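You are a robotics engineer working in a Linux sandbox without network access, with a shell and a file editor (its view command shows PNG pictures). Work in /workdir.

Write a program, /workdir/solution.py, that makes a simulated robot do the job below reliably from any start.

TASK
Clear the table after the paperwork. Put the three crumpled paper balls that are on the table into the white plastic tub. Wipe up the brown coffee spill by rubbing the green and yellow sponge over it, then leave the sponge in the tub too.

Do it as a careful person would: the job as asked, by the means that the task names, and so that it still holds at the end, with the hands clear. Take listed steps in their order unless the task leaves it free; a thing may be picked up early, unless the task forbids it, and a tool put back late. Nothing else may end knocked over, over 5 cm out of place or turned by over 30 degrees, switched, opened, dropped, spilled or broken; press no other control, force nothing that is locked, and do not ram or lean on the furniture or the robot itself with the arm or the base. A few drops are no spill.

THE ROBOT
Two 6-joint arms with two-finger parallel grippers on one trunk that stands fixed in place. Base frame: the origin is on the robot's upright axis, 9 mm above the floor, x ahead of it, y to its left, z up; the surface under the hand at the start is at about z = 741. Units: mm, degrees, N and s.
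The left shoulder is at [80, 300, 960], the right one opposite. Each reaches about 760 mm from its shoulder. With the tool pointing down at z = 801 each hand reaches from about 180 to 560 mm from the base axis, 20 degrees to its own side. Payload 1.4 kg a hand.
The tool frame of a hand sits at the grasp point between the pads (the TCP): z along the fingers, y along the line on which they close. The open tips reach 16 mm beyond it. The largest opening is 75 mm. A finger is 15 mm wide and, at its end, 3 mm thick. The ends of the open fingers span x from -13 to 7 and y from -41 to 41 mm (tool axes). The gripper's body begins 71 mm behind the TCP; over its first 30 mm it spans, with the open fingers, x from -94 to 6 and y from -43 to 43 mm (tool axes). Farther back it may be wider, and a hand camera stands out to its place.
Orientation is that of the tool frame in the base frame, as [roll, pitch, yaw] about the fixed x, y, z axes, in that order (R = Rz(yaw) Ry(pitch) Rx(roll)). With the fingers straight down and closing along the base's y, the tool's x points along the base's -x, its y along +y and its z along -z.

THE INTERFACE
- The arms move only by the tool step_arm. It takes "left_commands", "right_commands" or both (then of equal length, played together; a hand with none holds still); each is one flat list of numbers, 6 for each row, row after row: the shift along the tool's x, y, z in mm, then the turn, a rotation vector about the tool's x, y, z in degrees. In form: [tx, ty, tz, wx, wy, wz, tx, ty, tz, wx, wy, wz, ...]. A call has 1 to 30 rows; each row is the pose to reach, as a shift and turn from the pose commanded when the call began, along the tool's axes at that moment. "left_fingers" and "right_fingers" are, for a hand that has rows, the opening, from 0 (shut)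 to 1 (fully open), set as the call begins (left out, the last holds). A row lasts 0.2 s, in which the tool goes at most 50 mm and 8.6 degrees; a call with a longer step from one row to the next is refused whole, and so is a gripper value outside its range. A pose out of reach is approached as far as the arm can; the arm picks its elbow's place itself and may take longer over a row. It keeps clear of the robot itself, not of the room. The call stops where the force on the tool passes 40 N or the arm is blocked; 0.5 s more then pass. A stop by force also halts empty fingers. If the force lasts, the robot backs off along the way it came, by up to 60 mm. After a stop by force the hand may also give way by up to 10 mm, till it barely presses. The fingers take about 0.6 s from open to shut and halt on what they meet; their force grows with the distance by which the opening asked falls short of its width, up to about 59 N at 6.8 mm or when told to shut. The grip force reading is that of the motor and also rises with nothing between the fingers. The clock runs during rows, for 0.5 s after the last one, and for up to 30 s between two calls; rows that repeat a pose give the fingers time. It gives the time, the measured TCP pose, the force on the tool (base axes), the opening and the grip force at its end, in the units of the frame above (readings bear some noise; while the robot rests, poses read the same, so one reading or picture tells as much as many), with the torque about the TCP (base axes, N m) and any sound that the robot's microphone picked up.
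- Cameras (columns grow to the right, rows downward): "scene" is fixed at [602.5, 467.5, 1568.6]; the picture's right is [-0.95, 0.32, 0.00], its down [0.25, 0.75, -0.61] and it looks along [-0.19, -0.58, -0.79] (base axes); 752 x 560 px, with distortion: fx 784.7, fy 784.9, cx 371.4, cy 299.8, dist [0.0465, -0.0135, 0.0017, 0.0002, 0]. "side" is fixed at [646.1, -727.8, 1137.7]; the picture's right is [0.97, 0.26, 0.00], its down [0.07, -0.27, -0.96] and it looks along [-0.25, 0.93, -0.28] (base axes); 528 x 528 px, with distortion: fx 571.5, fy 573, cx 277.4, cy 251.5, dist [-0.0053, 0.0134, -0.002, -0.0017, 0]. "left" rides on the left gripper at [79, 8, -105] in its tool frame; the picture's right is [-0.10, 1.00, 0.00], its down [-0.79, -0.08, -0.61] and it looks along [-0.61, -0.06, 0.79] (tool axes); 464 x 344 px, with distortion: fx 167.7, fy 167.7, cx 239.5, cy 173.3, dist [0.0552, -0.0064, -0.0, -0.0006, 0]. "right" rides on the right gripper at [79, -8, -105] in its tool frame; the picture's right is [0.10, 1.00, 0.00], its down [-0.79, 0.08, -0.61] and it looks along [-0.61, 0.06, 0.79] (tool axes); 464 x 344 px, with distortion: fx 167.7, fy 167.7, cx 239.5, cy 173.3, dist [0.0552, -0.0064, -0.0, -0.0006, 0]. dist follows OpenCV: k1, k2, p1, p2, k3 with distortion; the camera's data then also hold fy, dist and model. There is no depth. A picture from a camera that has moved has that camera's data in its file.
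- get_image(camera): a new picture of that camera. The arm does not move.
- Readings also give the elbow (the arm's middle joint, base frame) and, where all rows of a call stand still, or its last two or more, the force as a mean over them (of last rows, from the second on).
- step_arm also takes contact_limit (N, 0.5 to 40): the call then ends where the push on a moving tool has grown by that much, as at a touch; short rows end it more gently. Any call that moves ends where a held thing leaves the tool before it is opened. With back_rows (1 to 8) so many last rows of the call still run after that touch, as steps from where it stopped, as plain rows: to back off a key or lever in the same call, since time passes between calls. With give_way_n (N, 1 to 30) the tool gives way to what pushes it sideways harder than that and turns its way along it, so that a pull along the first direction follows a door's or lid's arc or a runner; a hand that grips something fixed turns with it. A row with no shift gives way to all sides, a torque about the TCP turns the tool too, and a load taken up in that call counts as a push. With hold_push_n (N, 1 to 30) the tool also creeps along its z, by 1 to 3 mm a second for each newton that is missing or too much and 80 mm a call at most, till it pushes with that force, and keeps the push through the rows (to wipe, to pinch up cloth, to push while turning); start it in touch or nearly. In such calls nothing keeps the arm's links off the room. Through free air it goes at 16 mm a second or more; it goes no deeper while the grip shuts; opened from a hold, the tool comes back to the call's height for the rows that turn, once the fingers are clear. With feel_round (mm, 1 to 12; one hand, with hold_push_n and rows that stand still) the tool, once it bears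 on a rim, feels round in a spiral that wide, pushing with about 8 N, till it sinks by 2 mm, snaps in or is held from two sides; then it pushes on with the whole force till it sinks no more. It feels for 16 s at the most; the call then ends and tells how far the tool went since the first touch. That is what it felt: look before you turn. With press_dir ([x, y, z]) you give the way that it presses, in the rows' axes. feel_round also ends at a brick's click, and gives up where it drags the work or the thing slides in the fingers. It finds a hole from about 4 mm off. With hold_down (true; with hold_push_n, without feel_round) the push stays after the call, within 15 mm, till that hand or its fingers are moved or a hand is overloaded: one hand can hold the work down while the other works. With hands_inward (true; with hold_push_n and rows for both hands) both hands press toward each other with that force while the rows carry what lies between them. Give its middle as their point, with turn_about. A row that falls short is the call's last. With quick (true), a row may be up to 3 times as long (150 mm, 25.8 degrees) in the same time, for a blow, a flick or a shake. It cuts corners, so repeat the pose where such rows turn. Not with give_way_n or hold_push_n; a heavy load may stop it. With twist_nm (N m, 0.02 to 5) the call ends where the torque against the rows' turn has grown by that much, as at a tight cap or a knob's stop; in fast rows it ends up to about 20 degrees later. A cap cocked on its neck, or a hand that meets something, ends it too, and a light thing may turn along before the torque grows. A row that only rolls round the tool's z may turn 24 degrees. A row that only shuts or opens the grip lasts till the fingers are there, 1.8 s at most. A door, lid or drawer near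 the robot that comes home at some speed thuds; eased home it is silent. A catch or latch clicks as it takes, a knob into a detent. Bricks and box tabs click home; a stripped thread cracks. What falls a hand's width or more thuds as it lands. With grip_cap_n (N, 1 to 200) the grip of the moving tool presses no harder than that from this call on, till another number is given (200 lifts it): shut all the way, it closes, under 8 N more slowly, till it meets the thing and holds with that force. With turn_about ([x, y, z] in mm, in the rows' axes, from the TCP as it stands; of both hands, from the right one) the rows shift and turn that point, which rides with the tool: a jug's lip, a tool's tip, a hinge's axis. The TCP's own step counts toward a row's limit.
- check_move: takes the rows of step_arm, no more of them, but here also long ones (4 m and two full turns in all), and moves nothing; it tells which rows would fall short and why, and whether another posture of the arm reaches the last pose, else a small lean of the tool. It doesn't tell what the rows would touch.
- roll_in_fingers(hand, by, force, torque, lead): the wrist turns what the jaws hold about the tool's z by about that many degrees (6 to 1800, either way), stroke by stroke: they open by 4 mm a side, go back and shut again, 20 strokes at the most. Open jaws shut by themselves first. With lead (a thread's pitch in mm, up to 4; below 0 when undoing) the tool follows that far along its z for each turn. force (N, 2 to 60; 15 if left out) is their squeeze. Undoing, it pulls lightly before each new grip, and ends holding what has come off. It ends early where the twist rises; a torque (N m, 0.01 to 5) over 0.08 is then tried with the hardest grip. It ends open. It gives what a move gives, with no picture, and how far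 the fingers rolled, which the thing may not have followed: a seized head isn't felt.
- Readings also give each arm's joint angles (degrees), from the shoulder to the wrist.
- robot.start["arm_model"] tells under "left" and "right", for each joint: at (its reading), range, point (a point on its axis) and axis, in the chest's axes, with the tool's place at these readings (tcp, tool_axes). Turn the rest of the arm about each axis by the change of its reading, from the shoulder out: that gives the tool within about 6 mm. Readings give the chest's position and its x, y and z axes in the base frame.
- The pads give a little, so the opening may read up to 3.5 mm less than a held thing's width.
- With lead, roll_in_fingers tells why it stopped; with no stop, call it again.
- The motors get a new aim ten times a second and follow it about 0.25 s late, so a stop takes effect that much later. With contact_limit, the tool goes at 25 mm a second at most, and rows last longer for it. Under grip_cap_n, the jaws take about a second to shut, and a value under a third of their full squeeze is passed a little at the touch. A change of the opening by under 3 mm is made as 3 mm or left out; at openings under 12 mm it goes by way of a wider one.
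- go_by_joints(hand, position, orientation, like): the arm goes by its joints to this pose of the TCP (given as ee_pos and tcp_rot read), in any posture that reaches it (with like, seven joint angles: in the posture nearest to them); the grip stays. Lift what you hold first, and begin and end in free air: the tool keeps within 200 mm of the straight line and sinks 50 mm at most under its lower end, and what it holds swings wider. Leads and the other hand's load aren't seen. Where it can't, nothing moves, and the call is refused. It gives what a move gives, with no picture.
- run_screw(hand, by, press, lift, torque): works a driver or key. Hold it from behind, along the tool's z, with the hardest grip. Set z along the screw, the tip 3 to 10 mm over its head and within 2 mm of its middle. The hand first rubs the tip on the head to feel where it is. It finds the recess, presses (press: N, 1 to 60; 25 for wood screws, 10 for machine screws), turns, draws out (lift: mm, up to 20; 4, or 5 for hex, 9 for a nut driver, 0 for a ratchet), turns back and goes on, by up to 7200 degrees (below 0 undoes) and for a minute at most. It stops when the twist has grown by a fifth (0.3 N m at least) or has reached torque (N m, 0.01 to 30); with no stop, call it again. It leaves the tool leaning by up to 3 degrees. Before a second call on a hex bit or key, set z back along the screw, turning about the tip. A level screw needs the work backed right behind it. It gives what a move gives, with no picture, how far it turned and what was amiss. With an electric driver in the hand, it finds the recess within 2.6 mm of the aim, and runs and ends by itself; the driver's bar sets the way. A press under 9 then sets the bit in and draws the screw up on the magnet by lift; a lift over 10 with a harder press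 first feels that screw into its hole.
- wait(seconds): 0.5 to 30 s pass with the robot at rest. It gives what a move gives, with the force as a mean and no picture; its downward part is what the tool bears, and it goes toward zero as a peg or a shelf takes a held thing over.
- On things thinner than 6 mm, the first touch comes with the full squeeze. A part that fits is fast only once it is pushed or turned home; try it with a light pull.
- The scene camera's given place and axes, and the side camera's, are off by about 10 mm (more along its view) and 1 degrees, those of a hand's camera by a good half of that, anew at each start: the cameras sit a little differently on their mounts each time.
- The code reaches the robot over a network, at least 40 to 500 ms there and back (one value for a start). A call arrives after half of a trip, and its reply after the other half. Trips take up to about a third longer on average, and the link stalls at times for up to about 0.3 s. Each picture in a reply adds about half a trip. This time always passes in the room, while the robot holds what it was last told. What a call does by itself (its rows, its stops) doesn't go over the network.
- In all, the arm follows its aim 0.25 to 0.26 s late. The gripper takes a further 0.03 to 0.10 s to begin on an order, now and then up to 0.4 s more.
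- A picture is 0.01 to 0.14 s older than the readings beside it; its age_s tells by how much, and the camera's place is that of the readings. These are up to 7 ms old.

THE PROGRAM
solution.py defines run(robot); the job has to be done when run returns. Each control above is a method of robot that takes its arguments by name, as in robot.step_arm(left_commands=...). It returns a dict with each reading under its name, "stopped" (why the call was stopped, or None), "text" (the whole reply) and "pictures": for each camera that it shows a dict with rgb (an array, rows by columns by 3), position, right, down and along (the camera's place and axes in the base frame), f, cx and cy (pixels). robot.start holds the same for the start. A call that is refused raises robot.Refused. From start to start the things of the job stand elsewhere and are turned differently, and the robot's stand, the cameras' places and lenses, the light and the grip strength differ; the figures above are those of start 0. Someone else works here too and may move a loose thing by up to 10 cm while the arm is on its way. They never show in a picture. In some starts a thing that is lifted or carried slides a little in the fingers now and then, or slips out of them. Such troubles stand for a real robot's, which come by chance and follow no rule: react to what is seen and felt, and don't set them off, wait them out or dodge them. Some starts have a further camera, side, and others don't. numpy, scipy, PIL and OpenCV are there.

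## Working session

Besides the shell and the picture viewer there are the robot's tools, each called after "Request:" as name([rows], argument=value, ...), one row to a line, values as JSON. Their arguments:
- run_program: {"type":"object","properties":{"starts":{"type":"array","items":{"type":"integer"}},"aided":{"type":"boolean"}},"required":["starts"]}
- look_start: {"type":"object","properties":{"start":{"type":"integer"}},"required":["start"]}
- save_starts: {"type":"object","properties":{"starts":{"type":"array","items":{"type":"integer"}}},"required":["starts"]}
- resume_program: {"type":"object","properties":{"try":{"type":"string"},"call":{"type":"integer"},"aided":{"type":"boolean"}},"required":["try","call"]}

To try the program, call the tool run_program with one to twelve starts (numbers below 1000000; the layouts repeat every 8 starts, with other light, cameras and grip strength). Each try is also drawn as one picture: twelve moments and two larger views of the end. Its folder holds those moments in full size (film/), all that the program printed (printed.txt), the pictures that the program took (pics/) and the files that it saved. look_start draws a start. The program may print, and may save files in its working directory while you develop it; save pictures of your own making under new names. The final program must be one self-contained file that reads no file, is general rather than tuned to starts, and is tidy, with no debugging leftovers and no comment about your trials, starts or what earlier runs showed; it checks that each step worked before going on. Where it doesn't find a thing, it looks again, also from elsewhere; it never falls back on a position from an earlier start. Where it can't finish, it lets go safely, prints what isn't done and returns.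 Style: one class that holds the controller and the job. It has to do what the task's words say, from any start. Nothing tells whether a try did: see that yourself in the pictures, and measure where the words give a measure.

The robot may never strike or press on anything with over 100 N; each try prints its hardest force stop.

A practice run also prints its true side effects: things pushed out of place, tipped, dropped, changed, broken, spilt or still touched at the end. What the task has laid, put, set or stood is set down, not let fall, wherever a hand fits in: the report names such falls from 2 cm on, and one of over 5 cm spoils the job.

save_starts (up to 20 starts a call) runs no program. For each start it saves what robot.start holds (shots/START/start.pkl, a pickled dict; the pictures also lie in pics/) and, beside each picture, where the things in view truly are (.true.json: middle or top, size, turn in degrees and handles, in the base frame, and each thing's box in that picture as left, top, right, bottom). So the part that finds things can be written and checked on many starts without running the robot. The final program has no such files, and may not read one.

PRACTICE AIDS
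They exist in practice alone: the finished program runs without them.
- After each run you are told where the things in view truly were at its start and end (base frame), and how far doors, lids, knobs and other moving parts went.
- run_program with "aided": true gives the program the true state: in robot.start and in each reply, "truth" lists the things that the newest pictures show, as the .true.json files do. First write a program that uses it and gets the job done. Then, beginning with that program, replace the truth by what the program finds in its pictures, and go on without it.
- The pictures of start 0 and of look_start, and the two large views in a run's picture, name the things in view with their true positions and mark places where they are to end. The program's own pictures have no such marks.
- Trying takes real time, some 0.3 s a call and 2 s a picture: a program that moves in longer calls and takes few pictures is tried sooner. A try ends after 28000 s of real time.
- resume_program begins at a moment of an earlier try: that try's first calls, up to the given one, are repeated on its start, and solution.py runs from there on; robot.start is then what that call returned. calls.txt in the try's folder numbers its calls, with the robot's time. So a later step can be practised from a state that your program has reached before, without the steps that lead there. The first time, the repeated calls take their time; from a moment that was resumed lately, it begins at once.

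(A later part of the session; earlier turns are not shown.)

```bash
cd /workdir && cat src/4find.py src/5plan.py
```

```text
    def facing_pixels(self, view, middles, offsets):
        """Pixels of points round each middle, given as offsets in the plane that faces the camera."""
        rays = unit(middles - view.pose[:3, 3])
        across = unit(np.cross(rays, UP))
        down = np.cross(rays, across) * (0.86 + 0.14 * np.abs(rays[:, 2:]))
        return self.project(view, middles[:, None] + offsets @ np.stack([across, down], 1))

    def roundness(self, view, middles, pale, rough, mask):
        """How much of a ball's outline shows round each middle: paler or rougher within than without."""
        spokes = turn("z", np.arange(0, 360, 22.5))[:, :2, 0]
        rings = np.multiply.outer([6, 13, 19, 30, 36], spokes)
        pixels = self.facing_pixels(view, middles, rings.reshape(-1, 2)).reshape(-1, *rings.shape)
        pale, rough, mask = (np.moveaxis(self.sample(image, pixels), 1, 0) for image in (pale, rough, mask))
        shown = mask.min(0) > 0.99
        weights = shown / np.maximum(shown.sum(1, keepdims=True), 0.6 * len(spokes))
        contrast = np.maximum(((pale[:2].mean(0) - pale[3:].mean(0)) * weights).sum(1, keepdims=True), 0.8)
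        paler = ((pale[1:3].min(0) + pale[2]) / 2 - pale[3:].max(0)) / (0.7 * contrast)
        rougher = (rough[1:3].min(0) - rough[3:].mean(0)) / 1.3
        return (np.clip(np.maximum(paler, rougher), -0.5, 1) * weights).sum(1)

    def ball_sightings(self, view, area):
        """Round things that a view shows on the desk, each with the log-odds of its being a paper ball."""
        red, green, blue = self.colours(view)
        tint = np.hypot(blur(blue - red, 0.8), 1.5 * blur(green - (red + blue) / 2, 0.8))
        rough = np.log(blur(np.abs(blue - blur(blue, 1.5)), 1.0) + 0.005)
        mask = self.open_desk(view)
        grid = level_grid(*area, self.desk + BALL.half[2], 4.0)
        pixels = self.project(view, grid)
        tried = (self.sample(mask, pixels) > 0.99) & (self.sample(tint, pixels) < 0.35) & self.at_hand(grid)
        tried &= unit(view.pose[:3, 3] - grid)[..., 2] > 0.2
        if not tried.any():
            return []
        score = np.zeros(tried.shape)
        score[tried] = self.roundness(view, grid[tried], blue - 1.5 * np.clip(tint, 0.08, 0.5), rough, mask)
        score = blur(score, 0.7)
        offsets = combinations(*[np.arange(-33, 34, 1.5)] * 2)
        radius = length(offsets).reshape(45, 45)
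        sightings = []
        for peak in zip(*np.nonzero((score == ndimage.maximum_filter(score, 17)) & (score > 0.3))):
            off_ray = length(np.cross(grid - grid[peak], unit(grid[peak] - view.pose[:3, 3])))
            weights = np.maximum(score - 0.75 * score[peak], 0) * (off_ray < 16)
            middle = np.tensordot(weights, grid) / weights.sum()
            patch = self.facing_pixels(view, middle[None], offsets).reshape(45, 45, 2)
            shade = blur(self.sample(blue, patch), 0.6)
            slope = np.stack(np.gradient(shade), -1) @ [1, 1j]
            edges = slope[radius < 28]
            traits = [score[peak], np.abs((np.abs(edges) * np.exp(4j * np.angle(edges))).sum()) / np.abs(edges).sum(),
                      np.log(np.percentile(np.abs(slope[radius < 14]), 25) + 0.002),
                      np.percentile(self.sample(tint, patch[radius < 20]), 70),
                      min(shade[radius < 14].mean() - np.median(green), 0.6), 1]
            sightings.append(SimpleNamespace(view=view, middle=middle, odds=BALL_TRAIT_WEIGHTS @ traits))
        return sightings

    def at_hand(self, points):
        """Which points are not far beyond the reach of the arms."""
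        return np.min([length(points[..., :2] - self.shoulder[hand][:2]) for hand in HANDS], 0) < 830

    def find_balls(self, views, area):
        """The paper balls that lie on the desk within an area, the surest first; known ones need less proof."""
        sightings = [sighting for view in views for sighting in self.ball_sightings(view, area)]
        if not sightings:
            return []
        middles = np.array([s.middle for s in sightings])
        sights = middles - [s.view.pose[:3, 3] for s in sightings]
        rays = unit(sights)
        odds = np.array([s.odds for s in sightings])
        for known in self.lying(BALL):
            odds += min(known.votes, 5) * (length(np.cross(middles - known.pose[:3, 3], rays)) < 25)
        votes = np.clip(odds, -4, 8) * [self.worth(s.view, s.middle) for s in sightings]
        pulls = (np.eye(3) - rays[:, None] * rays[..., None]) * (130 / length(sights))[:, None, None] ** 4
        balls, left = [], np.ones(len(sightings), bool)
        for seed in np.argsort(-votes):
            same = left & (length(np.cross(middles - middles[seed], rays)) < 30)
            if left[seed] and votes[same].sum() > 0.6:
                sure = same & (votes > 0)
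                shift = np.linalg.solve(pulls[sure].sum(0) + np.diag(UP) / 9,
                                        np.einsum("nij,nj->i", pulls[sure], middles[sure] - middles[seed]))
                balls.append(SimpleNamespace(kind=BALL, pose=frame(middles[seed] + shift), votes=votes[same].sum()))
                left &= ~same
        return sorted(balls, key=lambda ball: -ball.votes)

    def find_sponge(self, views, area):
        """The sponge, from the outline of its green side, or None."""
        images = [np.clip(np.minimum(g - r + 0.05, g - b) / 0.2, 0, 1) for r, g, b in map(self.colours, views)]
        grid = level_grid(area[0] - 80, area[1] + 80, self.desk + 2 * SPONGE.half[2] - 3, 3.0)
        colour, shown = self.overlay(views, images, grid)
        blobs = (blur(colour, 6) - blur(colour, 16)) * self.at_hand(grid)
        peaks = (blobs == ndimage.maximum_filter(blobs, 25)) & (blobs > 0.15)
        best = (0.55, None)
        for middle in grid[peaks]:
            near = shown & (length(grid - middle) < 110)
            points, evidence = grid[near], colour[near]

            def outside(x):
                return outside_box((points - middle - [x[0], x[1], 0]) @ turn("z", x[2]), SPONGE.half, SPONGE.corner)

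            def misfit(x):
                return (evidence - 0.5) @ np.tanh(outside(x) / 3)

            x = min(combinations([-15, 0, 15], [-15, 0, 15], range(0, 180, 15)), key=misfit)
            x = optimize.minimize(misfit, x, method="BFGS", options={"gtol": 0.1}).x
            inner, outer = outside(x) < -3, np.abs(outside(x) - 16) < 8
            score = evidence[inner].sum() / max(inner.sum(), 300) - 2 * evidence[outer].sum() / max(outer.sum(), 1)
            if score > best[0]:
                pose = frame(np.r_[middle[:2] + x[:2], self.desk + SPONGE.half[2]], turn("z", x[2]))
                best = (score, SimpleNamespace(kind=SPONGE, pose=pose))
        return best[1]

    def close_look(self, view, thing):
        """The pose in which a view from close by shows a thing, or None; for a ball it tells nothing along its ray."""
        middle = thing.pose[:3, 3]
        if thing.kind is SPONGE:
            sponge = self.find_sponge([view], around(middle, 40))
            twist = sponge and (yaw_of(sponge.pose) - yaw_of(thing.pose) + 90) % 180 - 90
            return sponge and frame(sponge.pose[:3, 3], turn("z", yaw_of(thing.pose) + twist))
        sightings = self.ball_sightings(view, around(middle, 70))
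        rays = [unit(sighting.middle - view.pose[:3, 3]) for sighting in sightings if sighting.odds > -3]
        offsets = [np.cross(ray, np.cross(ray, middle - view.pose[:3, 3])) for ray in rays]
        return shifted(thing.pose, min(offsets, key=length) * [1, 1, 0.6]) if offsets else None

    def sponge_in_tub(self, view):
        """Whether a view shows the sponge's green or yellow inside the tub."""
        red, green, blue = self.colours(view)
        coloured = (green - (red + blue) / 2 > 0.15) * self.open_tub(view)
        grid = level_grid(*around(self.tub[:3, 3], 200), self.desk + 45, 3.0)
        return self.sample(coloured, self.project(view, grid)).sum() * 9 > 1500

    def balls_in_tub(self, view):
        """How many balls a view shows in the tub, which is smooth where they are crumpled."""
        grid = level_grid(*around(self.tub[:3, 3], 150), self.desk + TUB_FLOOR + BALL.half[2], 2.0)
        pixels = self.project(view, grid)
        shade = np.sqrt(view.picture["rgb"].mean(-1) + 6)
        rough = self.sample(blur(np.abs(blur(shade, 0.7) - blur(shade, 1.5)), 1.0), pixels)
        shown = self.sample(cv2.erode(self.open_tub(view), None, iterations=3), pixels) > 0.99
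        shown &= outside_box(within(self.tub, grid), TUB_HALF, TUB_CORNER) < -10
        if not shown.any():
            return 0
        crumpled = blur(shown & (rough > 0.012 + 2 * np.percentile(rough[shown], 30)), 3) > 0.5
        crumpled = ndimage.binary_opening(ndimage.binary_fill_holes(crumpled), iterations=8)
        return round(4 * unit(view.pose[:3, 3] - grid[crumpled])[:, 2].sum() / BALL_PATCH)

    def coffee_colour(self, view):
        """How much each pixel has the colour of coffee, from 0 to 1."""
        red, green, blue = self.colours(view)
        return np.clip(np.minimum((red - green - 0.2) / 0.35, (green - blue - 0.15) / 0.3), 0, 1)

    def find_spill(self, views):
        """The points of the desk that the clearest coffee-coloured patch covers."""
        grid = level_grid(*WORK_AREA, self.desk, 3.0)
        colour, _ = self.overlay(views, map(self.coffee_colour, views), grid)
        blobs = (blur(colour, 5) - blur(colour, 20)) * self.at_hand(grid)
        peak = np.unravel_index(blobs.argmax(), blobs.shape)
        patches, _ = ndimage.label(blur(colour, 1) > 0.5 * blur(colour, 5)[peak])
        return grid[(patches == patches[peak]) & (patches > 0) & (blobs[peak] > 0.25)]

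    def coffee_left(self, views):
        """The points at and near the spill that are still browner and darker than the wood round them."""
        stains = []
        for view in views:
            red, green, _ = self.colours(view)
            size = int(45 * view.picture["f"] / length(view.pose[:3, 3] - self.spill.mean(0)))
            browner, darker = (image - blur(ndimage.grey_opening(blur(image, 2), size), 2)
                               for image in (blur(red - green, 0.8), -green))
            streak = np.clip(np.minimum((browner - 0.05) / 0.16, (darker - 0.05) / 0.25), 0, 1)
            stains.append(np.maximum(streak, self.coffee_colour(view)))
        grid = level_grid(*around(self.spill.mean(0), 150), self.desk, 3.0)
        stain, _ = self.overlay(views, stains, grid)
        return grid[(blur(stain, 0.7) > 0.4) & (length(grid[..., None, :] - self.spill[::3]).min(-1) < 25)]

    def map_clutter(self, views):
        """Maps the distance from whatever is neither bare wood nor a thing of the job."""
        grid = level_grid(*WORK_AREA, self.desk + 10, CLUTTER_CELL)
        images = [(blur(r - b, 1.5) > 0.17) * 1.0 for r, _, b in map(self.colours, views)]
        wood, _ = self.overlay(views, images, grid)
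        known = (self.gap_to_things(grid) < 14) | (outside_box(within(self.tub, grid), TUB_HALF, TUB_CORNER) < 20)
        clutter = ndimage.binary_opening((blur(wood, 1) < 0.4) & ~known)
        self.clutter = CLUTTER_CELL * (ndimage.distance_transform_edt(~clutter)
                                       - ndimage.distance_transform_edt(clutter))

    # ------------------------------------------------------------------ planning

    @staticmethod
    def hand_points(opening):
        """Points that cover the outside of a hand, in tool axes."""
        finger, body = (np.r_[edges, trace(edges, 16.0)[0]] for edges in (FINGER_EDGES, BODY_EDGES))
        half = np.r_[finger + [0, opening / 2, 0], body]
        return np.r_[half, half * [1, -1, 1]]

    @staticmethod
    def load_points(load):
        """Points that cover the lower outside of a held thing, in tool axes."""
        if load.kind is BALL:
            return load.grip[:3, 3] + BALL.half[2] * unit(combinations(*[[-1, 0, 1]] * 3))
        return carry(load.grip, box_outline(SPONGE.half[:2], SPONGE.corner, 12.0)[0] - SPONGE.half[2] * UP)

    def gap_to_furniture(self, points):
        """Distance from the walls of the tub and from the robot's own base plate."""
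        local = within(self.tub, points)
        beside, above = outside_box(local, TUB_HALF, TUB_CORNER), local[..., 2]
        wall = outside_block(np.maximum(beside, 0.14 * np.minimum(above, 0) - 8 - beside), above)
        middle, half = BASE_PLATE.mean(0), np.ptp(BASE_PLATE, axis=0) / 2
        return np.minimum(wall, outside_block(outside_box(points - middle, half, 0), points[..., 2] - BASE_PLATE[1, 2]))

    def gap_to_things(self, points, but=None):
        """Distance from the balls and the sponge; those in the tub may be nudged a little."""
        placed = [(thing.kind, thing.pose, 0) for thing in self.loose if thing is not but]
        placed += [(thing.kind, self.tub @ thing.pose, 10) for thing in self.stowed]
        gap = np.full(points.shape[:-1], 1e3)
        for kind, pose, play in placed:
            local = within(pose, points)
            beside = outside_box(local, kind.half, kind.corner)
            gap = np.minimum(gap, outside_block(beside + play, local[..., 2] - kind.half[2]))
        return gap

    def gap_to_clutter(self, points):
        cells = np.moveaxis((points[..., :2] - WORK_AREA[0]) / CLUTTER_CELL, -1, 0)
        beside = ndimage.map_coordinates(self.clutter, cells, order=0, mode="nearest")
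        return outside_block(beside, points[..., 2] - self.desk - CLUTTER_HEIGHT)

    def room_on_desk(self, spots):
        """How far spots on the desk are from everything but the tub."""
        return np.min([self.gap_to_clutter(spots), self.gap_to_things(spots), spots[:, 0] - BASE_PLATE[1, 0] - 50,
                       length(spots[:, None] - self.spill[::5]).min(1, initial=1e3)], 0)

    def risk(self, points, but=None):
        """A cost for each set of points that grows as it nears anything."""
        furniture = self.gap_to_furniture(points).min(-1)
        return (shortfall(furniture, 24, 10) + shortfall(furniture, 8, 3)
                + shortfall(points[..., 2].min(-1) - self.desk, 7, 3)
                + shortfall(self.gap_to_things(points, but).min(-1), 12, 7)
                + shortfall(np.maximum(self.gap_to_clutter(points).min(-1), -8), 18, 9))

    @staticmethod
    def way_in(poses):
        """The poses through which the tool comes down to these: the last stretch is square to the closing line."""
        closing = poses[..., :3, 1]
        near = shifted(poses, STANDOFF * unit(UP - closing[..., 2:] * closing))
        return shifted(near, (HOVER - STANDOFF) * UP), near, poses

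    def strain(self, hand, poses):
        """A cost for each pose that grows toward the limits of the arm, and is infinite beyond them."""
        postures = self.posture_for(hand, poses)
        room = np.minimum(postures - POSTURE_MIN, POSTURE_MAX - postures)
        cost = shortfall(room, [5, 5, 25, 8, 45, 90], [5, 5, 14, 6, 40, 90]).sum(-1)
        return np.where(room.min(-1) < 0, np.inf, cost)

    def best_visit(self, hand, poses, costs, opening, but=None):
        """The pose to come down to that has the least cost, strain and risk."""
        poses = poses.reshape(-1, 4, 4)
        costs = costs.ravel() + np.max([self.strain(hand, stage) for stage in self.way_in(poses)[::2]], 0)
        points = self.hand_points(opening)
        order = np.argsort(costs)
        best = SimpleNamespace(hand=hand, pose=None, cost=np.inf)
        for batch in np.split(order, range(200, len(order), 200)):
            if costs[batch[0]] >= min(best.cost, HOPELESS):
                break
            _, near, goal = self.way_in(poses[batch])
            totals = costs[batch] + self.risk(np.concatenate([carry(near, points), carry(goal, points)], 1), but)
            if totals.min() < best.cost:
                best = SimpleNamespace(hand=hand, pose=goal[totals.argmin()], cost=totals.min())
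        return best

    @staticmethod
    def attitudes(headings, tilts, leans):
        """Tool axes, and their costs, for fingers that tilt forward and a closing line that leans off the level."""
        heading, tilt, lean = combinations(headings, tilts, leans).T
        return turn("z", heading) @ turn("x", lean) @ turn("y", -tilt) @ FINGERS_DOWN, (tilt / 45) ** 2 + (lean / 22) ** 2

    @staticmethod
    def as_load(hand, tool, thing):
        """A thing as it is held once the fingers have centred it and squared it between them."""
        grip = np.linalg.inv(tool) @ thing.pose
        pitch = np.degrees(np.arctan2(grip[0, 2], grip[2, 2]))
        return SimpleNamespace(kind=thing.kind, hand=hand, grip=frame(grip[:3, 3] * [1, 0, 1], turn("y", pitch)))

    def plan_grasp(self, hand, thing, purpose):
        """The best grasp of a thing, counting the cost of what it is to be held for.

        Tilted fingers reach past the middle of a ball, which would else be squeezed away from them.
        """
        middle = thing.pose[:3, 3]
        if thing.kind is BALL:
            headings = self.azimuth(hand, middle) + np.arange(-110, 111, 10)
            families = [self.attitudes(headings, np.r_[-20:50:5, 50:71:2], range(-32, 33, 8))]
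            rise, beyond = combinations([3, 8, 13, 18, 23], [12, 8, 4, 0]).T[..., None]
            extra = ((rise - 3) / 7) ** 2 + ((beyond - 12) / 3) ** 2
        else:
            headings = yaw_of(thing.pose) + np.array([0, 180])
            families = [self.attitudes(headings, [tilt], range(-15, 16, 5)) for tilt in range(-40, 51, 10)]
            families = [(axes, costs + (axes[:, 2, 1] / 0.15) ** 2) for axes, costs in families]
            rise, beyond = combinations([10, 13, 16], [14, 2, -10]).T[..., None]
            extra = ((rise - 10) / 3) ** 2 + ((beyond - 2) / 9) ** 2
        plans = []
        for axes, costs in families:
            rising = unit(UP - axes[:, 2:, 1] * axes[:, :, 1])
            places = middle + rise[..., None] * rising + beyond[..., None] * axes[:, :, 2] * [1, 1, 0]
            plan = self.best_visit(hand, frame(places, axes), costs + extra, FULL_OPENING, thing)
            plan.total = plan.cost
            if plan.cost < HOPELESS:
                plan.total += purpose(self.as_load(hand, plan.pose, thing))
            plans.append(plan)
        return min(plans, key=lambda plan: (plan.cost >= HOPELESS, plan.total))

    def plan_setting_down(self, load, spots, costs):
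        """The best pose from which a held thing rests on one of these spots."""
        headings = self.azimuth(load.hand, spots.mean(0)) + np.arange(-105, 106, 15)
        axes, awkward = self.attitudes(headings, range(-40, 61, 5), [-20, 0, 20] if load.kind is BALL else [-8, 0, 8])
        if load.kind is SPONGE:
            slant = np.degrees(np.arccos(np.clip((axes @ load.grip[:3, 2])[:, 2], -1, 1)))
            axes, awkward = axes[slant < 22], (slant[slant < 22] / 10) ** 2
        shape = (self.load_points(load) - load.grip[:3, 3]) @ np.swapaxes(axes, 1, 2)
        middles = spots[:, None] + (1 - shape[..., 2].min(1))[:, None] * UP
        points = middles[:, :, None] + shape if load.kind is SPONGE else middles[:, :1, None] + shape[0]
        crowding = (shortfall(self.gap_to_furniture(points).min(-1), 12, 7)
                    + shortfall(self.gap_to_things(points).min(-1), 8 if load.kind is BALL else 20, 8))
        poses = frame(middles - axes @ load.grip[:3, 3], axes)
        return self.best_visit(load.hand, poses, costs[:, None] + awkward + crowding, load.kind.release)

    def plan_stowing(self, load):
        """Where to set a thing down in the tub; the balls are packed into the near end to leave room for the sponge."""
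        spots = combinations(np.arange(-88, 89, 11), np.arange(-30, 31, 15), [TUB_FLOOR - TUB_HEIGHT])
        costs = np.zeros(len(spots))
        if load.kind is BALL:
            near_end = np.sign(within(self.tub, self.nearest_shoulder(self.tub[:3, 3]))[0])
            berth = [38 * near_end, 30] if self.stowed else [82 * near_end, 0]
            costs = np.hypot(spots[:, 0] - berth[0], np.abs(spots[:, 1]) - berth[1]) / 9
        return self.plan_setting_down(load, carry(self.tub, spots), np.minimum(costs, 5) - 1)

    def hands_by_nearness(self, point):
        return sorted(HANDS, key=lambda hand: length(self.shoulder[hand] - point))

    def nearest_shoulder(self, point):
        return self.shoulder[self.hands_by_nearness(point)[0]]

    def plan_relay(self, load, target):
        """Where to set a thing down on the desk so that the hand nearest to a target can take it well."""
        taker = self.nearest_shoulder(target)
        spots = level_grid(*WORK_AREA, self.desk, 20.0).reshape(-1, 3)
        room = np.minimum(self.room_on_desk(spots), outside_box(within(self.tub, spots), TUB_HALF, TUB_CORNER) - 20)
        costs = (shortfall(room, 80, 20) + shortfall(-length((spots - taker)[:, :2]), -350, 110)
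                 + shortfall(-length((spots - self.shoulder[load.hand])[:, :2]), -400, 100))
        best = np.argsort(costs)[:40]
        return self.plan_setting_down(load, spots[best], costs[best])

    def plan_tub_shift(self, things):
        """A free place in which the tub hinders the grasping of these things much less, or None."""
        def cost(place):
            self.tub = place
            grasps = [[self.plan_grasp(hand, thing, lambda load: 0).cost for hand in HANDS] for thing in things]
            self.tub = here
            return np.min(grasps, 1, initial=2 * HOPELESS).sum() + apart(place, here) / 40 + 4 * (place is not here)

        def room(place):
            return self.room_on_desk(carry(place, RIM * [0.88, 0.84, 0] - TUB_HEIGHT * UP)).min()

        here = self.tub
        places = [shifted(here, way * turn("z", yaw)[:, 0]) for way, yaw in combinations([45, 80], range(0, 360, 30))]
        best = min([here] + [place for place in places if room(place) > -12], key=cost)
        return None if best is here else best

    def plan_tub_grip(self, place):
        """The best hand, and its pose in the tub's axes, for sliding the tub to a place."""
        grips = np.concatenate([frame([x, y, -6], self.attitudes([yaw, yaw + 180], range(0, 41, 10), [0])[0])
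                                for x, y, yaw in TUB_WALLS])
        body = self.hand_points(FULL_OPENING)
        stages = [stage for tub in (self.tub, place) for stage in self.way_in(tub @ grips)[::2]]
        risks = sum(self.risk(carry(stage, body[body[:, 2] < -45])) for stage in stages)
        costs = np.array([risks + sum(self.strain(hand, stage) for stage in stages) for hand in HANDS])
        hand, grip = np.unravel_index(costs.argmin(), costs.shape)
        return SimpleNamespace(hand=HANDS[hand], grip=grips[grip], cost=costs.min())

    def plan_wiping(self, load, stain):
        """Poses that rub the flat of the held sponge to and fro over a stain, in overlapping lanes."""
        points = np.r_[self.hand_points(SPONGE.half[1] * 2), self.load_points(load) + 8 * load.grip[:3, 2]]
        best = SimpleNamespace(cost=np.inf)
        for yaw in range(0, 360, 10):
            middle = frame(stain.mean(0) + SPONGE.half[2] * UP, turn("z", yaw))
            local = within(middle, stain)
            low, high = local.min(0) - [-10, WIPE_OVERRUN, 0], local.max(0) + [-10, WIPE_OVERRUN, 0]
            lanes = np.linspace(low[0], high[0], int(abs(high[0] - low[0]) / 35) + 2)
            corners = np.array([(x, y, 0) for x in lanes for y in (low[1], high[1], low[1])])
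            poses = middle @ frame(corners) @ np.linalg.inv(load.grip)
            cost = (self.strain(load.hand, shifted(poses, -15 * UP)) + self.risk(carry(poses, points))).max()
            if cost < best.cost:
                best = SimpleNamespace(cost=cost, poses=poses)
        return best

    def viewpoint(self, hand, point):
        """The posture in which the hand points steeply at a point from well above everything."""
        axes, slant = self.attitudes([self.azimuth(hand, point)], np.arange(-20, 60, 4), [0])
        heights = np.arange(185.0, 350.0, 40.0)[:, None]
        poses = frame(np.r_[point[:2], self.desk] + heights[..., None] * axes[:, :, 2] / axes[:, 2:, 2], axes)
        costs = 6 * slant + heights / 100 + self.strain(hand, poses)
        return self.posture_for(hand, poses.reshape(-1, 4, 4)[costs.argmin()])

    def stowing_cost(self, load):
        return min(self.plan_stowing(load).cost, REGRASP)

    def wiping_cost(self, load):
        return min(self.plan_wiping(load, self.spill).cost, REGRASP) + 0.3 * self.stowing_cost(load)
```

```bash
cd /workdir && cat src/6move.py src/7job.py
```

```text
    # ------------------------------------------------------------------ moving

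    def aimed_posture(self, hand):
        return self.posture_of(hand, self.aim[hand])

    def chain(self, hand, postures, steps):
        """Finely spaced postures from the commanded one through these."""
        corners = np.r_[[self.aimed_posture(hand)], np.clip(postures, POSTURE_MIN, POSTURE_MAX)]
        return np.concatenate(np.linspace(corners[:-1], corners[1:], steps, axis=1))

    def follow(self, hand, postures, speed, **options):
        """Leads an arm through postures, easing in and out; tells whether it went all the way."""
        path = self.pose_of(hand, self.chain(hand, postures, 500))
        steps = step_between(path[:-1], path[1:])
        effort = np.cumsum(np.maximum(length(steps[:, :3]) / (0.2 * speed), length(steps[:, 3:]) / 7.5))
        share = np.linspace(0, 1, int(1.5 * effort[-1]) + 3)[1:]
        rows = path[1:][np.searchsorted(effort, effort[-1] * share * share * (3 - 2 * share))]
        for part in np.split(rows, range(30, len(rows), 30)):
            commands = step_between(self.aim[hand], part).ravel().tolist()
            self.reading = self.robot.step_arm(**{hand + "_commands": commands}, **options)
            self.aim[hand] = part[-1]
            if self.reading["stopped"] or "out of reach" in self.reading["text"]:
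                self.aim[hand] = path[length(step_between(self.read_pose(hand), path) * [1, 1, 1, 4, 4, 4]).argmin()]
            if self.reading["stopped"]:
                return False
        return True

    def glide(self, hand, goal, speed=SLOW, **options):
        """Moves the tool straight to a pose, allowing for how far it trails its command."""
        target, read, aim = self.corrected(hand, goal, -self.error[hand]), self.read_pose(hand), self.aim[hand]
        trail = np.clip(aim[:3, 3] - read[:3, 3], -15, 15)
        line = aim @ nudge(np.linspace(0, step_between(aim, shifted(target, trail)), 7)[1:])
        return self.follow(hand, self.posture_of(hand, line), speed, **options)

    def rise(self, hand):
        """Lifts the tool straight up, clear of everything on the desk, as far as the arm allows."""
        tool = self.tool(hand)
        stages = shifted(tool, np.arange(10, self.desk + 30 + HOVER - tool[2, 3], 10)[:, None] * UP)
        if len(stages) > 1:
            self.follow(hand, self.posture_for(hand, stages), 1.5 * SLOW)

    def travel(self, hand, posture):
        """Takes an arm to a posture over the things on the desk, by the shortest way that is clear."""
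        start = self.aimed_posture(hand)
        points = self.hand_points(self.opening(hand))
        if self.held and self.held.hand == hand:
            points = np.r_[points, self.load_points(self.held)]
        ends = np.array([start, posture])
        high = ends * [1, 0, 0, 0, 1, 1] + LOOKOUT

        def cost(lift):
            swept = carry(self.true_pose(hand, self.chain(hand, way(lift), 25)), points)
            gaps = np.minimum(self.gap_to_furniture(swept), swept[..., 2] - self.desk - 70).min(1)
            return lift + shortfall(gaps.min(), min(gaps[0], gaps[-1], 30), 8)

        def way(lift):
            return np.r_[ends + lift * (high - ends), [posture]]

        arrived = self.follow(hand, way(min((0, 0.15, 0.3, 0.6, 1), key=cost)), 0.8 * FAST if self.held else FAST)
        self.bound_trail(hand, -12, 12)
        return arrived

    def bound_trail(self, hand, least, most):
        """Corrects the reckoned command after stops and pressing: in free air it lies this near to the tool."""
        trail = (self.aim[hand] - self.read_pose(hand))[:3, 3]
        self.aim[hand] = shifted(self.aim[hand], np.clip(trail, least, most) - trail)

    def park(self, hand, **options):
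        """Folds an arm out to its side, out of the way of the other and of the cameras."""
        parked = FOLDED + [105 * np.sign(self.shoulder[hand][1]), 0, 0, 0, 0, 0]
        if np.abs(self.aimed_posture(hand) - parked).max() > 3:
            self.rise(hand)
            self.follow(hand, [LOOKOUT + [self.aimed_posture(hand)[0], 0, 10, 0, 0, 0], parked], FAST, **options)

    def set_fingers(self, hand, opening, squeeze=200.0):
        self.reading = self.robot.step_arm(**{hand + "_commands": [0.0] * 6 * (4 if opening else 8),
                                              hand + "_fingers": opening / FULL_OPENING}, grip_cap_n=squeeze)

    # ------------------------------------------------------------------ surveying

    def look_from(self, hand, postures):
        """Views from a hand's camera in these postures, all high above the desk; the arm ends parked."""
        views = []
        for posture in postures:
            self.follow(hand, [posture], FAST)
            views += self.look(hand)
        self.park(hand)
        return views

    def look_all_round(self, offset):
        """Views of the whole desk from all cameras."""
        for hand in HANDS:
            self.park(hand)
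        views = self.look(*self.fixed_cameras)
        for hand, side in zip(HANDS, (1, -1)):
            views += self.look_from(hand, [OVERVIEW + [side * (offset + way), 0, 0, 0, 0, 0] for way in (35, 0, -40)])
        return views

    def look_at(self, hand, point):
        """Views of a point from a hand above it and from the main fixed camera; keeps track of the tub."""
        self.park(HANDS[hand == HANDS[0]])
        self.travel(hand, self.viewpoint(hand, point))
        views = self.look(hand, *self.fixed_cameras[:1])
        self.track_tub(views)
        return views

    def get_bearings(self):
        """Finds the tub, calibrates the cameras and the hands on it, and takes stock of the desk."""
        for hand in HANDS:
            self.park(hand, **{hand + "_fingers": 1})
        for offset in (None, 0, 18, -18):
            self.desk, self.error = DESK_HEIGHT_GUESS, {name: np.zeros(6) for name in self.error}
            views = self.look(*self.fixed_cameras) if offset is None else self.look_all_round(offset)
            spotted = self.spot_tub(views)
            if offset is None and spotted.score < 0.75:
                continue
            self.tub = spotted.pose
            for hand in HANDS:
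                azimuth = np.clip(self.azimuth(hand, self.tub[:3, 3]), -60, 60)
                views += self.look_from(hand, SURVEY + [azimuth, 0, 0, 0, 0, 0])
                self.calibrate_mount(hand, [view for view in views if view.name == hand])
            agreeing = self.calibrate(views)
            if len(agreeing) > 1 and abs(self.desk - DESK_HEIGHT_GUESS) < 35:
                self.tub_home = self.tub
                self.fixed_cameras = [name for name in self.fixed_cameras if name in agreeing]
                self.take_stock([view for view in views if view.name in agreeing or view.name in HANDS])
                return
        raise RuntimeError("the tub was not found")

    def take_stock(self, views):
        """Notes what lies on the desk."""
        self.loose = [thing for kind in (BALL, SPONGE) for thing in self.find(kind, views, WORK_AREA)]
        if not len(self.spill):
            self.spill = self.find_spill(views)
        self.map_clutter(views)

    def search_again(self):
        """Takes stock anew, each time from somewhat different places."""
        self.searches, self.dropped = self.searches + 1, False
        views = self.look_all_round(12 * (self.searches % 3 - 1))
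        self.track_tub(views)
        self.take_stock(views)

    def find(self, kind, views, area):
        """The surest things of a kind within an area, as many as there can still be."""
        things = self.find_balls(views, area) if kind is BALL else [self.find_sponge(views, area)]
        return [thing for thing in things if thing][:max(kind.count - self.number_stowed(kind), 1)]

    def number_stowed(self, kind):
        return sum(thing.kind is kind for thing in self.stowed)

    def lying(self, kind):
        return [thing for thing in self.loose if thing.kind is kind]

    def refind(self, thing, views):
        """Looks for a thing round where it lay; returns it as it lies now, or None."""
        others = [other for other in self.loose if other is not thing]
        found = [new for new in self.find(thing.kind, views, around(thing.pose[:3, 3], 140))
                 if all(apart(new.pose, other.pose) > 35 for other in others)]
        self.loose = others + found[:1]
        return found[0] if found else None

    # ------------------------------------------------------------------ handling

    def grips(self, hand):
        return HELD_WIDTHS[0] < self.opening(hand) < HELD_WIDTHS[1]

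    def holding(self):
        """Whether the thing that was taken is still between the fingers; if it is gone, they open."""
        if self.held and not self.grips(self.held.hand):
            hand, self.held, self.dropped = self.held.hand, None, True
            self.rise(hand)
            self.set_fingers(hand, FULL_OPENING)
        return bool(self.held)

    def failures(self, hand, thing):
        """How often a hand has failed to take a thing from where it lies."""
        return sum(tried == hand and apart(pose, thing.pose) < 40 for tried, pose in self.failed_grasps)

    def choose(self, kind, purpose):
        """The hand and the thing of this kind that make the best grasp, with its cost."""
        def cost(hand, thing):
            return min(self.plan_grasp(hand, thing, purpose).total, 2 * HOPELESS) + 4 * self.failures(hand, thing) ** 2

        choices = [SimpleNamespace(hand=hand, thing=thing, cost=cost(hand, thing))
                   for thing in self.lying(kind) for hand in self.hands_by_nearness(thing.pose[:3, 3])]
        return min(choices, key=lambda choice: choice.cost)

    def fetch(self, kind, purpose):
        """Has the handiest thing of this kind in a hand, unless this try fails."""
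        if self.holding() and self.held.kind is kind:
            return True
        self.let_go()
        if self.dropped or not self.lying(kind):
            self.search_again()
        if not self.lying(kind):
            return False
        choice = self.choose(kind, purpose)
        if choice.cost > AWKWARD and (place := self.plan_tub_shift(self.lying(kind))) is not None:
            self.slide_tub(place)
            choice = self.choose(kind, purpose)
        if not self.pick_up(choice.hand, choice.thing, purpose):
            self.failed_grasps.append((choice.hand, choice.thing.pose))
        return bool(self.held)

    def approach(self, hand, thing, purpose):
        """Brings the open hand to just above a thing; returns the pose in which to grasp it, or None."""
        plan = self.plan_grasp(hand, thing, purpose)
        if plan.cost >= HOPELESS:
            return None
        hover, near, goal = self.way_in(plan.pose)
        return goal if self.travel(hand, self.posture_for(hand, hover)) and self.glide(hand, near) else None

    def pick_up(self, hand, thing, purpose):
        """Takes a thing from the desk, looking from above and then from close by; tells whether it is held."""
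        expected = thing.pose
        for second_try in (False, True):
            thing = self.refind(thing, self.look_at(hand, expected[:3, 3]))
            if not thing or apart(thing.pose, expected) > 45 or (goal := self.approach(hand, thing, purpose)) is None:
                break
            seen = self.close_look(*self.look(hand), thing)
            if seen is not None and length(step_between(thing.pose, seen)) < (30 if second_try else 18):
                goal, thing.pose = seen @ np.linalg.inv(thing.pose) @ goal, seen
            elif not second_try:
                self.rise(hand)
                continue
            if np.isinf(self.strain(hand, goal)):
                self.rise(hand)
                goal = self.approach(hand, thing, purpose)
            if goal is not None:
                self.grasp(hand, thing, shifted(goal, -min(4 * self.failures(hand, thing), 8) * UP))
            break
        self.rise(hand)
        return self.holding()

    def grasp(self, hand, thing, goal):
        """Comes down round a thing in short stages, each of which corrects the last, and shuts the fingers."""
        rising = unit((self.way_in(goal)[1] - goal)[:3, 3])
        stages = [shifted(goal, height * rising) for height in (48, 40, 12, 0)]
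        if all(self.glide(hand, stage) and self.tool(hand)[2, 3] < stage[2, 3] + 20 for stage in stages):
            self.set_fingers(hand, 0, thing.kind.squeeze)
            if self.grips(hand):
                self.held = self.as_load(hand, self.tool(hand), thing)
                self.loose = [other for other in self.loose if other is not thing]
            else:
                self.set_fingers(hand, FULL_OPENING)
        self.glide(hand, shifted(goal, STANDOFF * rising))

    def set_down(self, goal, slack):
        """Lowers the held thing from above a pose and lets go if it gets that near; returns it as it lies, or None."""
        load, thing = self.held, None
        near = self.way_in(goal)[1]
        arrived = self.glide(load.hand, near) and self.glide(load.hand, goal)
        if self.holding() and arrived and self.tool(load.hand)[2, 3] < goal[2, 3] + slack:
            pose = self.tool(load.hand) @ load.grip
            thing = SimpleNamespace(kind=load.kind, pose=frame(pose[:3, 3], turn("z", yaw_of(pose))), votes=5)
            self.set_fingers(load.hand, load.kind.release)
            self.held = None
            self.glide(load.hand, near)
        self.rise(load.hand)
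        if thing:
            self.set_fingers(load.hand, FULL_OPENING)
        return thing

    def hover_over(self, goal):
        """Carries the held thing to above a pose; tells whether it got there."""
        arrived = self.travel(self.held.hand, self.posture_for(self.held.hand, self.way_in(goal)[0]))
        return self.holding() and arrived

    def relay(self, target):
        """Sets the held thing down on the desk where it can be taken better for a target."""
        plan = self.plan_relay(self.held, target)
        if plan.cost < HOPELESS and self.hover_over(plan.pose) and (thing := self.set_down(plan.pose, 20)):
            self.loose.append(thing)

    def let_go(self):
        """Sets down whatever is held: on a free spot, or else on what lies right below it."""
        if self.holding():
            self.relay(self.shoulder[self.held.hand])
        if self.holding():
            hand, self.held, self.dropped = self.held.hand, None, True
            tool = self.tool(hand)
            self.glide(hand, shifted(tool, (self.desk + 25 - tool[2, 3]) * UP), contact_limit=5)
            self.set_fingers(hand, FULL_OPENING)
            self.rise(hand)

    def slide_tub(self, place):
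        """Takes the tub by its rim, slides it over the desk to a place and looks where it has got to."""
        plan = self.plan_tub_grip(place)
        if plan.cost >= HOPELESS:
            return
        hand, home = plan.hand, self.tub_home
        self.look_at(hand, self.tub[:3, 3])
        hover, near, goal = self.way_in(self.tub @ plan.grip)
        if self.tub_home is home and self.travel(hand, self.posture_for(hand, hover)):
            if self.glide(hand, near) and self.glide(hand, goal):
                self.set_fingers(hand, 0, TUB_SQUEEZE)
                self.glide(hand, place @ plan.grip, SLOW / 2)
                self.set_fingers(hand, FULL_OPENING)
                self.tub = place
            self.rise(hand)
            self.look_at(hand, self.tub[:3, 3])
            self.tub_home = home

    # ------------------------------------------------------------------ the job

    def put_in_tub(self):
        """Sets the held thing down in the tub, making sure from above that the tub is still there."""
        hand = self.held.hand
        self.look_at(hand, self.tub[:3, 3])
        for _ in range(3):
            plan = self.holding() and self.plan_stowing(self.held)
            if not plan or plan.cost >= HOPELESS or not self.hover_over(plan.pose):
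                return
            before = self.tub
            self.track_tub(self.look(hand, *self.fixed_cameras[:1]))
            goal = self.tub @ np.linalg.inv(before) @ plan.pose
            if length(step_between(plan.pose, goal)) < 12:
                if thing := self.set_down(goal, 45):
                    thing.pose = np.linalg.inv(self.tub) @ thing.pose
                    self.stowed.append(thing)
                return

    def count_in_tub(self, kind):
        """Looks from above how many things of a kind are in the tub."""
        middle = self.tub[:3, 3]
        view = self.look_at(self.hands_by_nearness(middle)[0], middle)[0]
        return self.balls_in_tub(view) if kind is BALL else int(self.sponge_in_tub(view))

    def stow(self, kind):
        """Puts all things of a kind into the tub; tells whether they are there and none is left on the desk."""
        relayed, recounts = False, 0
        for _ in range(5 * kind.count + 5):
            if self.fetch(kind, self.stowing_cost):
                relayed = self.plan_stowing(self.held).cost > (HOPELESS if relayed else REGRASP)
                if relayed:
                    self.relay(self.tub[:3, 3])
                else:
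                    self.put_in_tub()
            if not (self.holding() or self.dropped or self.lying(kind)):
                if self.count_in_tub(kind) >= kind.count or (recounts and self.number_stowed(kind) >= kind.count):
                    return True
                recounts += 1
                if recounts > 3:
                    break
        return False

    def rub(self, poses):
        """Presses the held sponge lightly on the desk and leads it through poses."""
        hand = self.held.hand
        if self.hover_over(poses[0]) and self.glide(hand, shifted(poses[0], 25 * UP)) and self.glide(hand, poses[0]):
            lift = self.corrected(hand, self.aim[hand], self.error[hand])[2, 3] - poses[0, 2, 3]
            path = np.concatenate(np.linspace(poses[:-1], poses[1:], 6, axis=1))
            press = {"hold_push_n": WIPE_PUSH, "press_dir": (-self.aim[hand][2, :3]).tolist()}
            self.reading = self.robot.step_arm(**{hand + "_commands": [0.0] * 6 * 6}, **press)
            self.follow(hand, self.posture_for(hand, shifted(path, lift * UP)), SLOW, **press)
            self.follow(hand, [self.posture_of(hand, shifted(self.aim[hand], 80 * UP))], SLOW)
            self.bound_trail(hand, [-6, -6, 5], [6, 6, 5])
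        self.rise(hand)

    def inspect_spill(self, hand):
        """The coffee that still shows from either side of the spill."""
        middle, views = self.spill.mean(0), []
        sideways = np.cross(UP, unit((middle - self.shoulder[hand]) * [1, 1, 0]))
        for side in (-1, 1):
            self.holding()
            self.travel(hand, self.viewpoint(hand, middle + 170 * side * sideways))
            views += self.look(hand)
        return self.coffee_left(views)

    def wipe(self):
        """Rubs the sponge over the spill until no coffee shows; tells whether that came about."""
        for _ in range(2):
            if not len(self.spill):
                self.search_again()
        stain, relayed = self.spill, False
        for _ in range(9 if len(stain) else 0):
            if not self.fetch(SPONGE, self.wiping_cost):
                continue
            hand, plan = self.held.hand, self.plan_wiping(self.held, stain)
            relayed = plan.cost > (HOPELESS if relayed else REGRASP)
            if relayed:
                self.relay(self.spill.mean(0))
                continue
            self.rub(plan.poses)
            stain = self.inspect_spill(hand)
            if len(stain) < 4:
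                return True
        return False

    def put_tub_back(self):
        """Slides the tub back if the robot has moved it; tells whether it is in its place."""
        for _ in range(3):
            if apart(self.tub, self.tub_home) > 25:
                self.let_go()
                self.slide_tub(self.tub_home)
        return apart(self.tub, self.tub_home) <= 25

    def run(self):
        to_do = {"the three paper balls in the tub": lambda: self.stow(BALL),
                 "the coffee wiped up": self.wipe,
                 "the sponge in the tub": lambda: self.stow(SPONGE),
                 "the tub in its place": self.put_tub_back}
        try:
            self.get_bearings()
            for outcome, step in list(to_do.items()):
                if step():
                    del to_do[outcome]
        except (RuntimeError, self.robot.Refused) as trouble:
            print("Stopped:", trouble)
        with suppress(self.robot.Refused):
            self.let_go()
            for hand in HANDS:
                self.park(hand)
        print("Not done: " + "; ".join(to_do) if to_do else "The desk is cleared.")


def run(robot):
    DeskClearer(robot).run()
```

```bash
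cd /workdir && cat t40.py; cat build.py; cat ed.py; cat common.py | head -80; ls
```

```text
# simulated stowing sequence for each arrangement: spots in tub axes and costs
from common import *
from sol import *
from multiprocessing import Pool
def f(s):
    J=world(s);o=[]
    for kind in (BALL,BALL,BALL,SPONGE):
        c=J.choose(kind,J.stowing_cost);p=J.plan_grasp(c.hand,c.thing,J.stowing_cost);L=J.as_load(c.hand,p.pose,c.thing);J.loose=[t for t in J.loose if t is not c.thing]
        q=J.plan_stowing(L);P=np.linalg.inv(J.tub)@q.pose@L.grip;J.stowed.append(SimpleNamespace(kind=kind,pose=frame(P[:3,3])))
        o.append('%s(%.0f,%.0f,%.0f) y%.0f c%.1f g%.0f'%(c.hand[0],*P[:2,3],P[2,3]+97,(yaw_of(q.pose)-yaw_of(J.tub))%360-180,q.cost,J.gap_to_furniture(carry(q.pose,J.hand_points(kind.release))).min()))
    return '%d '%s+' | '.join(o)
print('\n'.join(Pool(2).map(f,[9,4,34,0,7,1,5,27])))
import glob,sys
s=''.join(open(f).read() for f in sorted(glob.glob('src/[0-9]*.py')))
open('sol.py','w').write(s)
if len(sys.argv)>1: open('solution.py','w').write(s+(open('src/dev.py').read() if sys.argv[1]=='dev' else ''))
import re
def sub(f,a,b):
    p='src/'+f+'.py';s=open(p).read();assert s.count(a)==1,(f,s.count(a),a);open(p,'w').write(s.replace(a,b))
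def meth(f,name,text):
    "replace a method"
    p='src/'+f+'.py';s=open(p).read()
    m=re.search(r'(    @staticmethod\n)?    def %s\(.*?(?=\n    def |\n    @static|\n    # ---|\n\ndef |\Z)'%name,s,re.S);assert m,name
    open(p,'w').write(s[:m.start()]+text.lstrip('\n')+s[m.end()+(0 if text else 1):])
import json,glob,pickle,numpy as np,os
def truth(s):
    th={}
    for f in glob.glob(f'shots/{s}/pics/*.true.json'):
        for t in json.load(open(f))['things']:
            th[(t['name'],tuple(t['centre']))]=t
    return list(th.values())
def start(s): return pickle.load(open(f'shots/{s}/start.pkl','rb'))
def allstarts(): return sorted(int(x) for x in os.listdir('shots'))
from scipy.spatial.transform import Rotation as Rot
from scipy.optimize import least_squares
def camR(p): return np.array([p['right'],p['down'],p['along']],float).T
def proj(p,X,R=None,C=None):
    R=camR(p) if R is None else R; C=np.array(p['position']) if C is None else C
    Y=(np.asarray(X,float)-C)@R; x=Y[...,0]/Y[...,2]; y=Y[...,1]/Y[...,2]
    k1,k2,p1,p2,k3=p.get('dist',[0]*5); r2=x*x+y*y; g=1+k1*r2+k2*r2*r2+k3*r2**3
    return np.stack([p['f']*(x*g+2*p1*x*y+p2*(r2+2*x*x))+p['cx'],p.get('fy',p['f'])*(y*g+p1*(r2+2*y*y)+2*p2*x*y)+p['cy']],-1)
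def corners(t):
    s=np.array(t['size'])/2
    c=np.array([[i,j,k] for i in(-1,1) for j in(-1,1) for k in(-1,1)])*s
    return Rot.from_euler('z',t['yaw'],degrees=True).apply(c)+t['centre']
def truecam(p,things,shape,prior=30.):
    U=[t for t in things if 'box' in t and 'size' in t and t.get('tilt',9)==0 and t['name']!='marker pen']
    R0=camR(p);C0=np.array(p['position'],float)
    keep=[]
    for t in U:
        Y=(corners(t)-C0)@R0
        if (Y[:,2]>20).all() and (np.hypot(Y[:,0],Y[:,1])/Y[:,2]).max()<1.9: keep.append(t)
    B=[t for t in things if t['name']=='paper ball' and 'box' in t and 0<t['box'][0] and t['box'][2]<shape[1] and 0<t['box'][1] and t['box'][3]<shape[0]]
    def res(x):
        R=Rot.from_rotvec(np.radians(x[3:])).as_matrix()@R0; C=C0+x[:3]; r=[x[:3]/prior,x[3:]/10]
        for t in keep:
            u=proj(p,corners(t),R,C); r.append(np.r_[u.min(0),u.max(0)]-t['box'])
        for t in B:
            u=proj(p,corners(t),R,C); b=np.array(t['box']); r.append(0.5*((u.min(0)+u.max(0))/2-(b[:2]+b[2:])/2))
        return np.concatenate(r)
    s=least_squares(res,np.zeros(6),loss='soft_l1')
    sd=np.sqrt(np.diag(np.linalg.inv(s.jac.T@s.jac)))*0.5
    return s.x,len(keep),len(B),np.sqrt(np.mean(s.fun[6:]**2)) if len(s.fun)>6 else 0,sd
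def pose(d,h):
    T=np.eye(4);T[:3,:3]=Rot.from_euler('xyz',d[h+'_tcp_rot'],degrees=True).as_matrix();T[:3,3]=d[h+'_ee_pos'];return T
import cv2
def loadpic(f):
    p=json.load(open(f[:-4]+'.json'))
    for k in('position','right','down','along','dist'): p[k]=np.array(p[k],float)
    p['rgb']=cv2.imread(f)[...,::-1].copy();return p
def gam(im,g=0.55): return (255*(im/255.)**g).astype(np.uint8)
def loadrun(d):
    L=pickle.load(open(d+'/log.pkl','rb'))
    F=sorted((f for f in glob.glob(d+'/pics/*.png') if not os.path.basename(f).startswith('000')),key=lambda f:int(os.path.basename(f).split('_')[0]))
    for e,f in zip(L,F): e['file']=f;e['pic']=loadpic(f)
    return L
def shot(s):
    from sol import DeskClearer,SimpleNamespace
    d=start(s);J=DeskClearer(SimpleNamespace(start=d));J.tub,out=pickle.load(open(f'cal/s{s}.pkl','rb'));J.desk=J.tub[2,3]-98
    for n,(e,w) in out.items(): J.error[n]=e;J.white[n]=w
    return J,[J.make_view(n,d['pictures'][n]) for n in out]
def patch(J,v,c,ext=45,n=60):
    from sol import unit,UP
    r=unit(np.array(c,float)-v.pose[:3,3]);a=unit(np.cross(r,UP));b=np.cross(r,a);t=np.linspace(-ext,ext,n)
    u=J.project(v,c+t[None,:,None]*a+t[:,None,None]*b).astype(np.float32)
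    im=cv2.remap(v.picture['rgb'],u[...,0],u[...,1],cv2.INTER_LINEAR)
    return np.clip((im+6.)*np.exp(-J.white[v.name])-6,0,255).astype(np.uint8)[...,::-1]
def loadrec(d):
    S,C=pickle.load(open(d+'/rec.pkl','rb'))
    F=sorted((f for f in glob.glob(d+'/pics/*.png') if not os.path.basename(f).startswith('000')),key=lambda f:int(os.path.basename(f).split('_')[0]))
    for c,f in zip([c for c in C if c[0]=='get_image'],F): c[2]['file']=f
    return S,C
class Replay:
    "feeds a recorded run back; stops when the calls differ in kind"
    class Refused(Exception): pass
    def __init__(s,d): s.start,s.C=loadrec(d);s.n=0
    def __getattr__(s,name):
        def f(**kw):
            c=s.C[s.n];s.n+=1
            assert c[0]==name and kw.get('camera')==c[1].get('camera'),(s.n,name,c[0])
            return dict(c[2],pictures={kw['camera']:loadpic(c[2]['file'])} if name=='get_image' else {})
        return f
def recviews(d):
    "calibrated controller and all views of a recorded run (cached calibration)"
build.py
cal
calls.py
common.py
e1.py
e2.py
e3.py
e4.py
e5.py
e6.py
ed.py
ev
lg
lib0.py
lst.py
lst2.py
mont.py
pics
runs
shots
show.py
sol.py
solution.py
src
start0
t1.py
t10.py
t11.py
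t12.py
t13.py
t14.py
t15.py
t16.py
t17.py
t18.py
t19.py
t2.py
t20.py
t21.py
t22.py
t23.py
t24.py
t25.py
t26.py
t27.py
t28.py
t29.py
t3.py
t30.py
t31.py
t32.py
t33.py
t34.py
t35.py
t36.py
t37.py
t38.py
t39.py
t4.py
t40.py
t5.py
t6.py
t7.py
t8.py
t9.py
v
```

```bash
cd /workdir && python build.py && time python t40.py; ls runs | tail -30
```

```text
9 r(77,0,27) y4 c-0.1 g20 | r(22,30,27) y79 c1.8 g16 | r(-11,0,27) y4 c4.6 g18 | r(-33,-15,27) y19 c5.7 g10
4 r(77,-0,27) y-6 c-0.1 g20 | r(22,30,26) y84 c1.8 g20 | r(-11,-0,27) y-6 c4.6 g18 | r(11,15,28) y24 c10.1 g4
34 r(66,0,27) y7 c9.8 g3 | l(44,-30,26) y-117 c2.4 g15 | l(22,-0,26) y-12 c3.7 g21 | l(-55,15,31) y-12 c2.7 g11
0 r(77,0,26) y8 c0.1 g17 | r(22,30,26) y83 c2.4 g16 | l(22,-30,26) y-80 c1.5 g20 | r(-55,-15,27) y8 c2.0 g11
7 l(77,0,27) y-0 c-0.2 g19 | r(22,30,26) y78 c3.9 g12 | l(22,-30,26) y-75 c1.9 g19 | l(-55,-0,20) y-0 c0.8 g11
1 l(77,0,27) y-0 c-0.2 g19 | l(22,-30,26) y-75 c2.8 g13 | l(22,30,26) y75 c2.8 g14 | l(-44,-0,28) y-90 c0.8 g19
5 l(77,-0,26) y0 c0.1 g19 | r(22,30,27) y79 c1.8 g16 | l(22,-30,26) y-75 c1.8 g14 | r(-55,0,37) y154 c7.6 g7
27 l(77,-0,27) y2 c-0.2 g20 | r(22,30,26) y81 c2.8 g16 | l(22,-30,26) y-88 c1.6 g22 | l(-44,-0,28) y-88 c0.6 g19
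009_start8
010_start10
010_start48
010_start59
010_start7
011_start105
011_start109
011_start110
011_start115
011_start124
011_start130
012_start200
012_start201
012_start202
012_start203
012_start204
012_start205
012_start206
012_start207
013_start34
014_start10
014_start34
015_start13
015_start18
017_start11
017_start32
017_start44
017_start5
017_start50
017_start9
real	0m55.643s
user	1m40.608s
sys	0m4.559s
```

```bash
cd /workdir && ls runs/017_start9 runs/017_start9/film; ls runs/017_start9/pics | tail -8; ./ev runs/017_start9 2>&1 | tail -30; cat ev lg
```

```text
runs/017_start9:
cal.pkl
calls.txt
film
film.png
log.txt
pics
printed.txt
rec.pkl
solution.py

runs/017_start9/film:
00_0s.png
01_26s.png
02_63s.png
03_105s.png
04_130s.png
05_153s.png
06_178s.png
07_209s.png
08_242s.png
09_281s.png
10_351s.png
11_397s.png
192_right.json
192_right.png
193_scene.json
193_scene.png
201_right.json
201_right.png
202_scene.json
202_scene.png
grep: runs/runs/017_start9/log.txt: No such file or directory

#!/bin/bash
# events of note in a run
./lg $1 ${2:-120} | grep 'STOP\|-> False\|-> None $\|take_stock\|relay\|count_in\|coffee_left\|Error\|sound\|thud' | grep -v ' rub ' | sed 's/stopped in row [0-9]* ([a-z]* hand)://; s/; the commanded.*//; s/take_stock -> None/stock/; s/coffee_left \[.*\] -> arr/cof/; s/ v[0-9.]*//g' | tail -n +2 | tr '\n' ' '; echo
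#!/bin/bash
grep -v 'set_fingers .* 75.0\|track_tub' runs/$1/log.txt | sed 's/|-0 t0//g; s/\[v:scene, v:[a-z]*, v:[a-z]*, v:[a-z]*, v:[a-z]*\]//; s/ -> None w/ w/; s/votes=/v/g; s/cost=/c/g; s/total=/T/g; s/score=/s/g; s/#[0-9]*-/#/; s/  */ /g; s/plan_grasp [a-z]* [BS]([^)]*)[^>]*>/plan/; s/refind [BS]([^)]*)[^[]*/refind /; s/set_fingers/fing/; s/v://g' | cut -c1-${2:-230}
```

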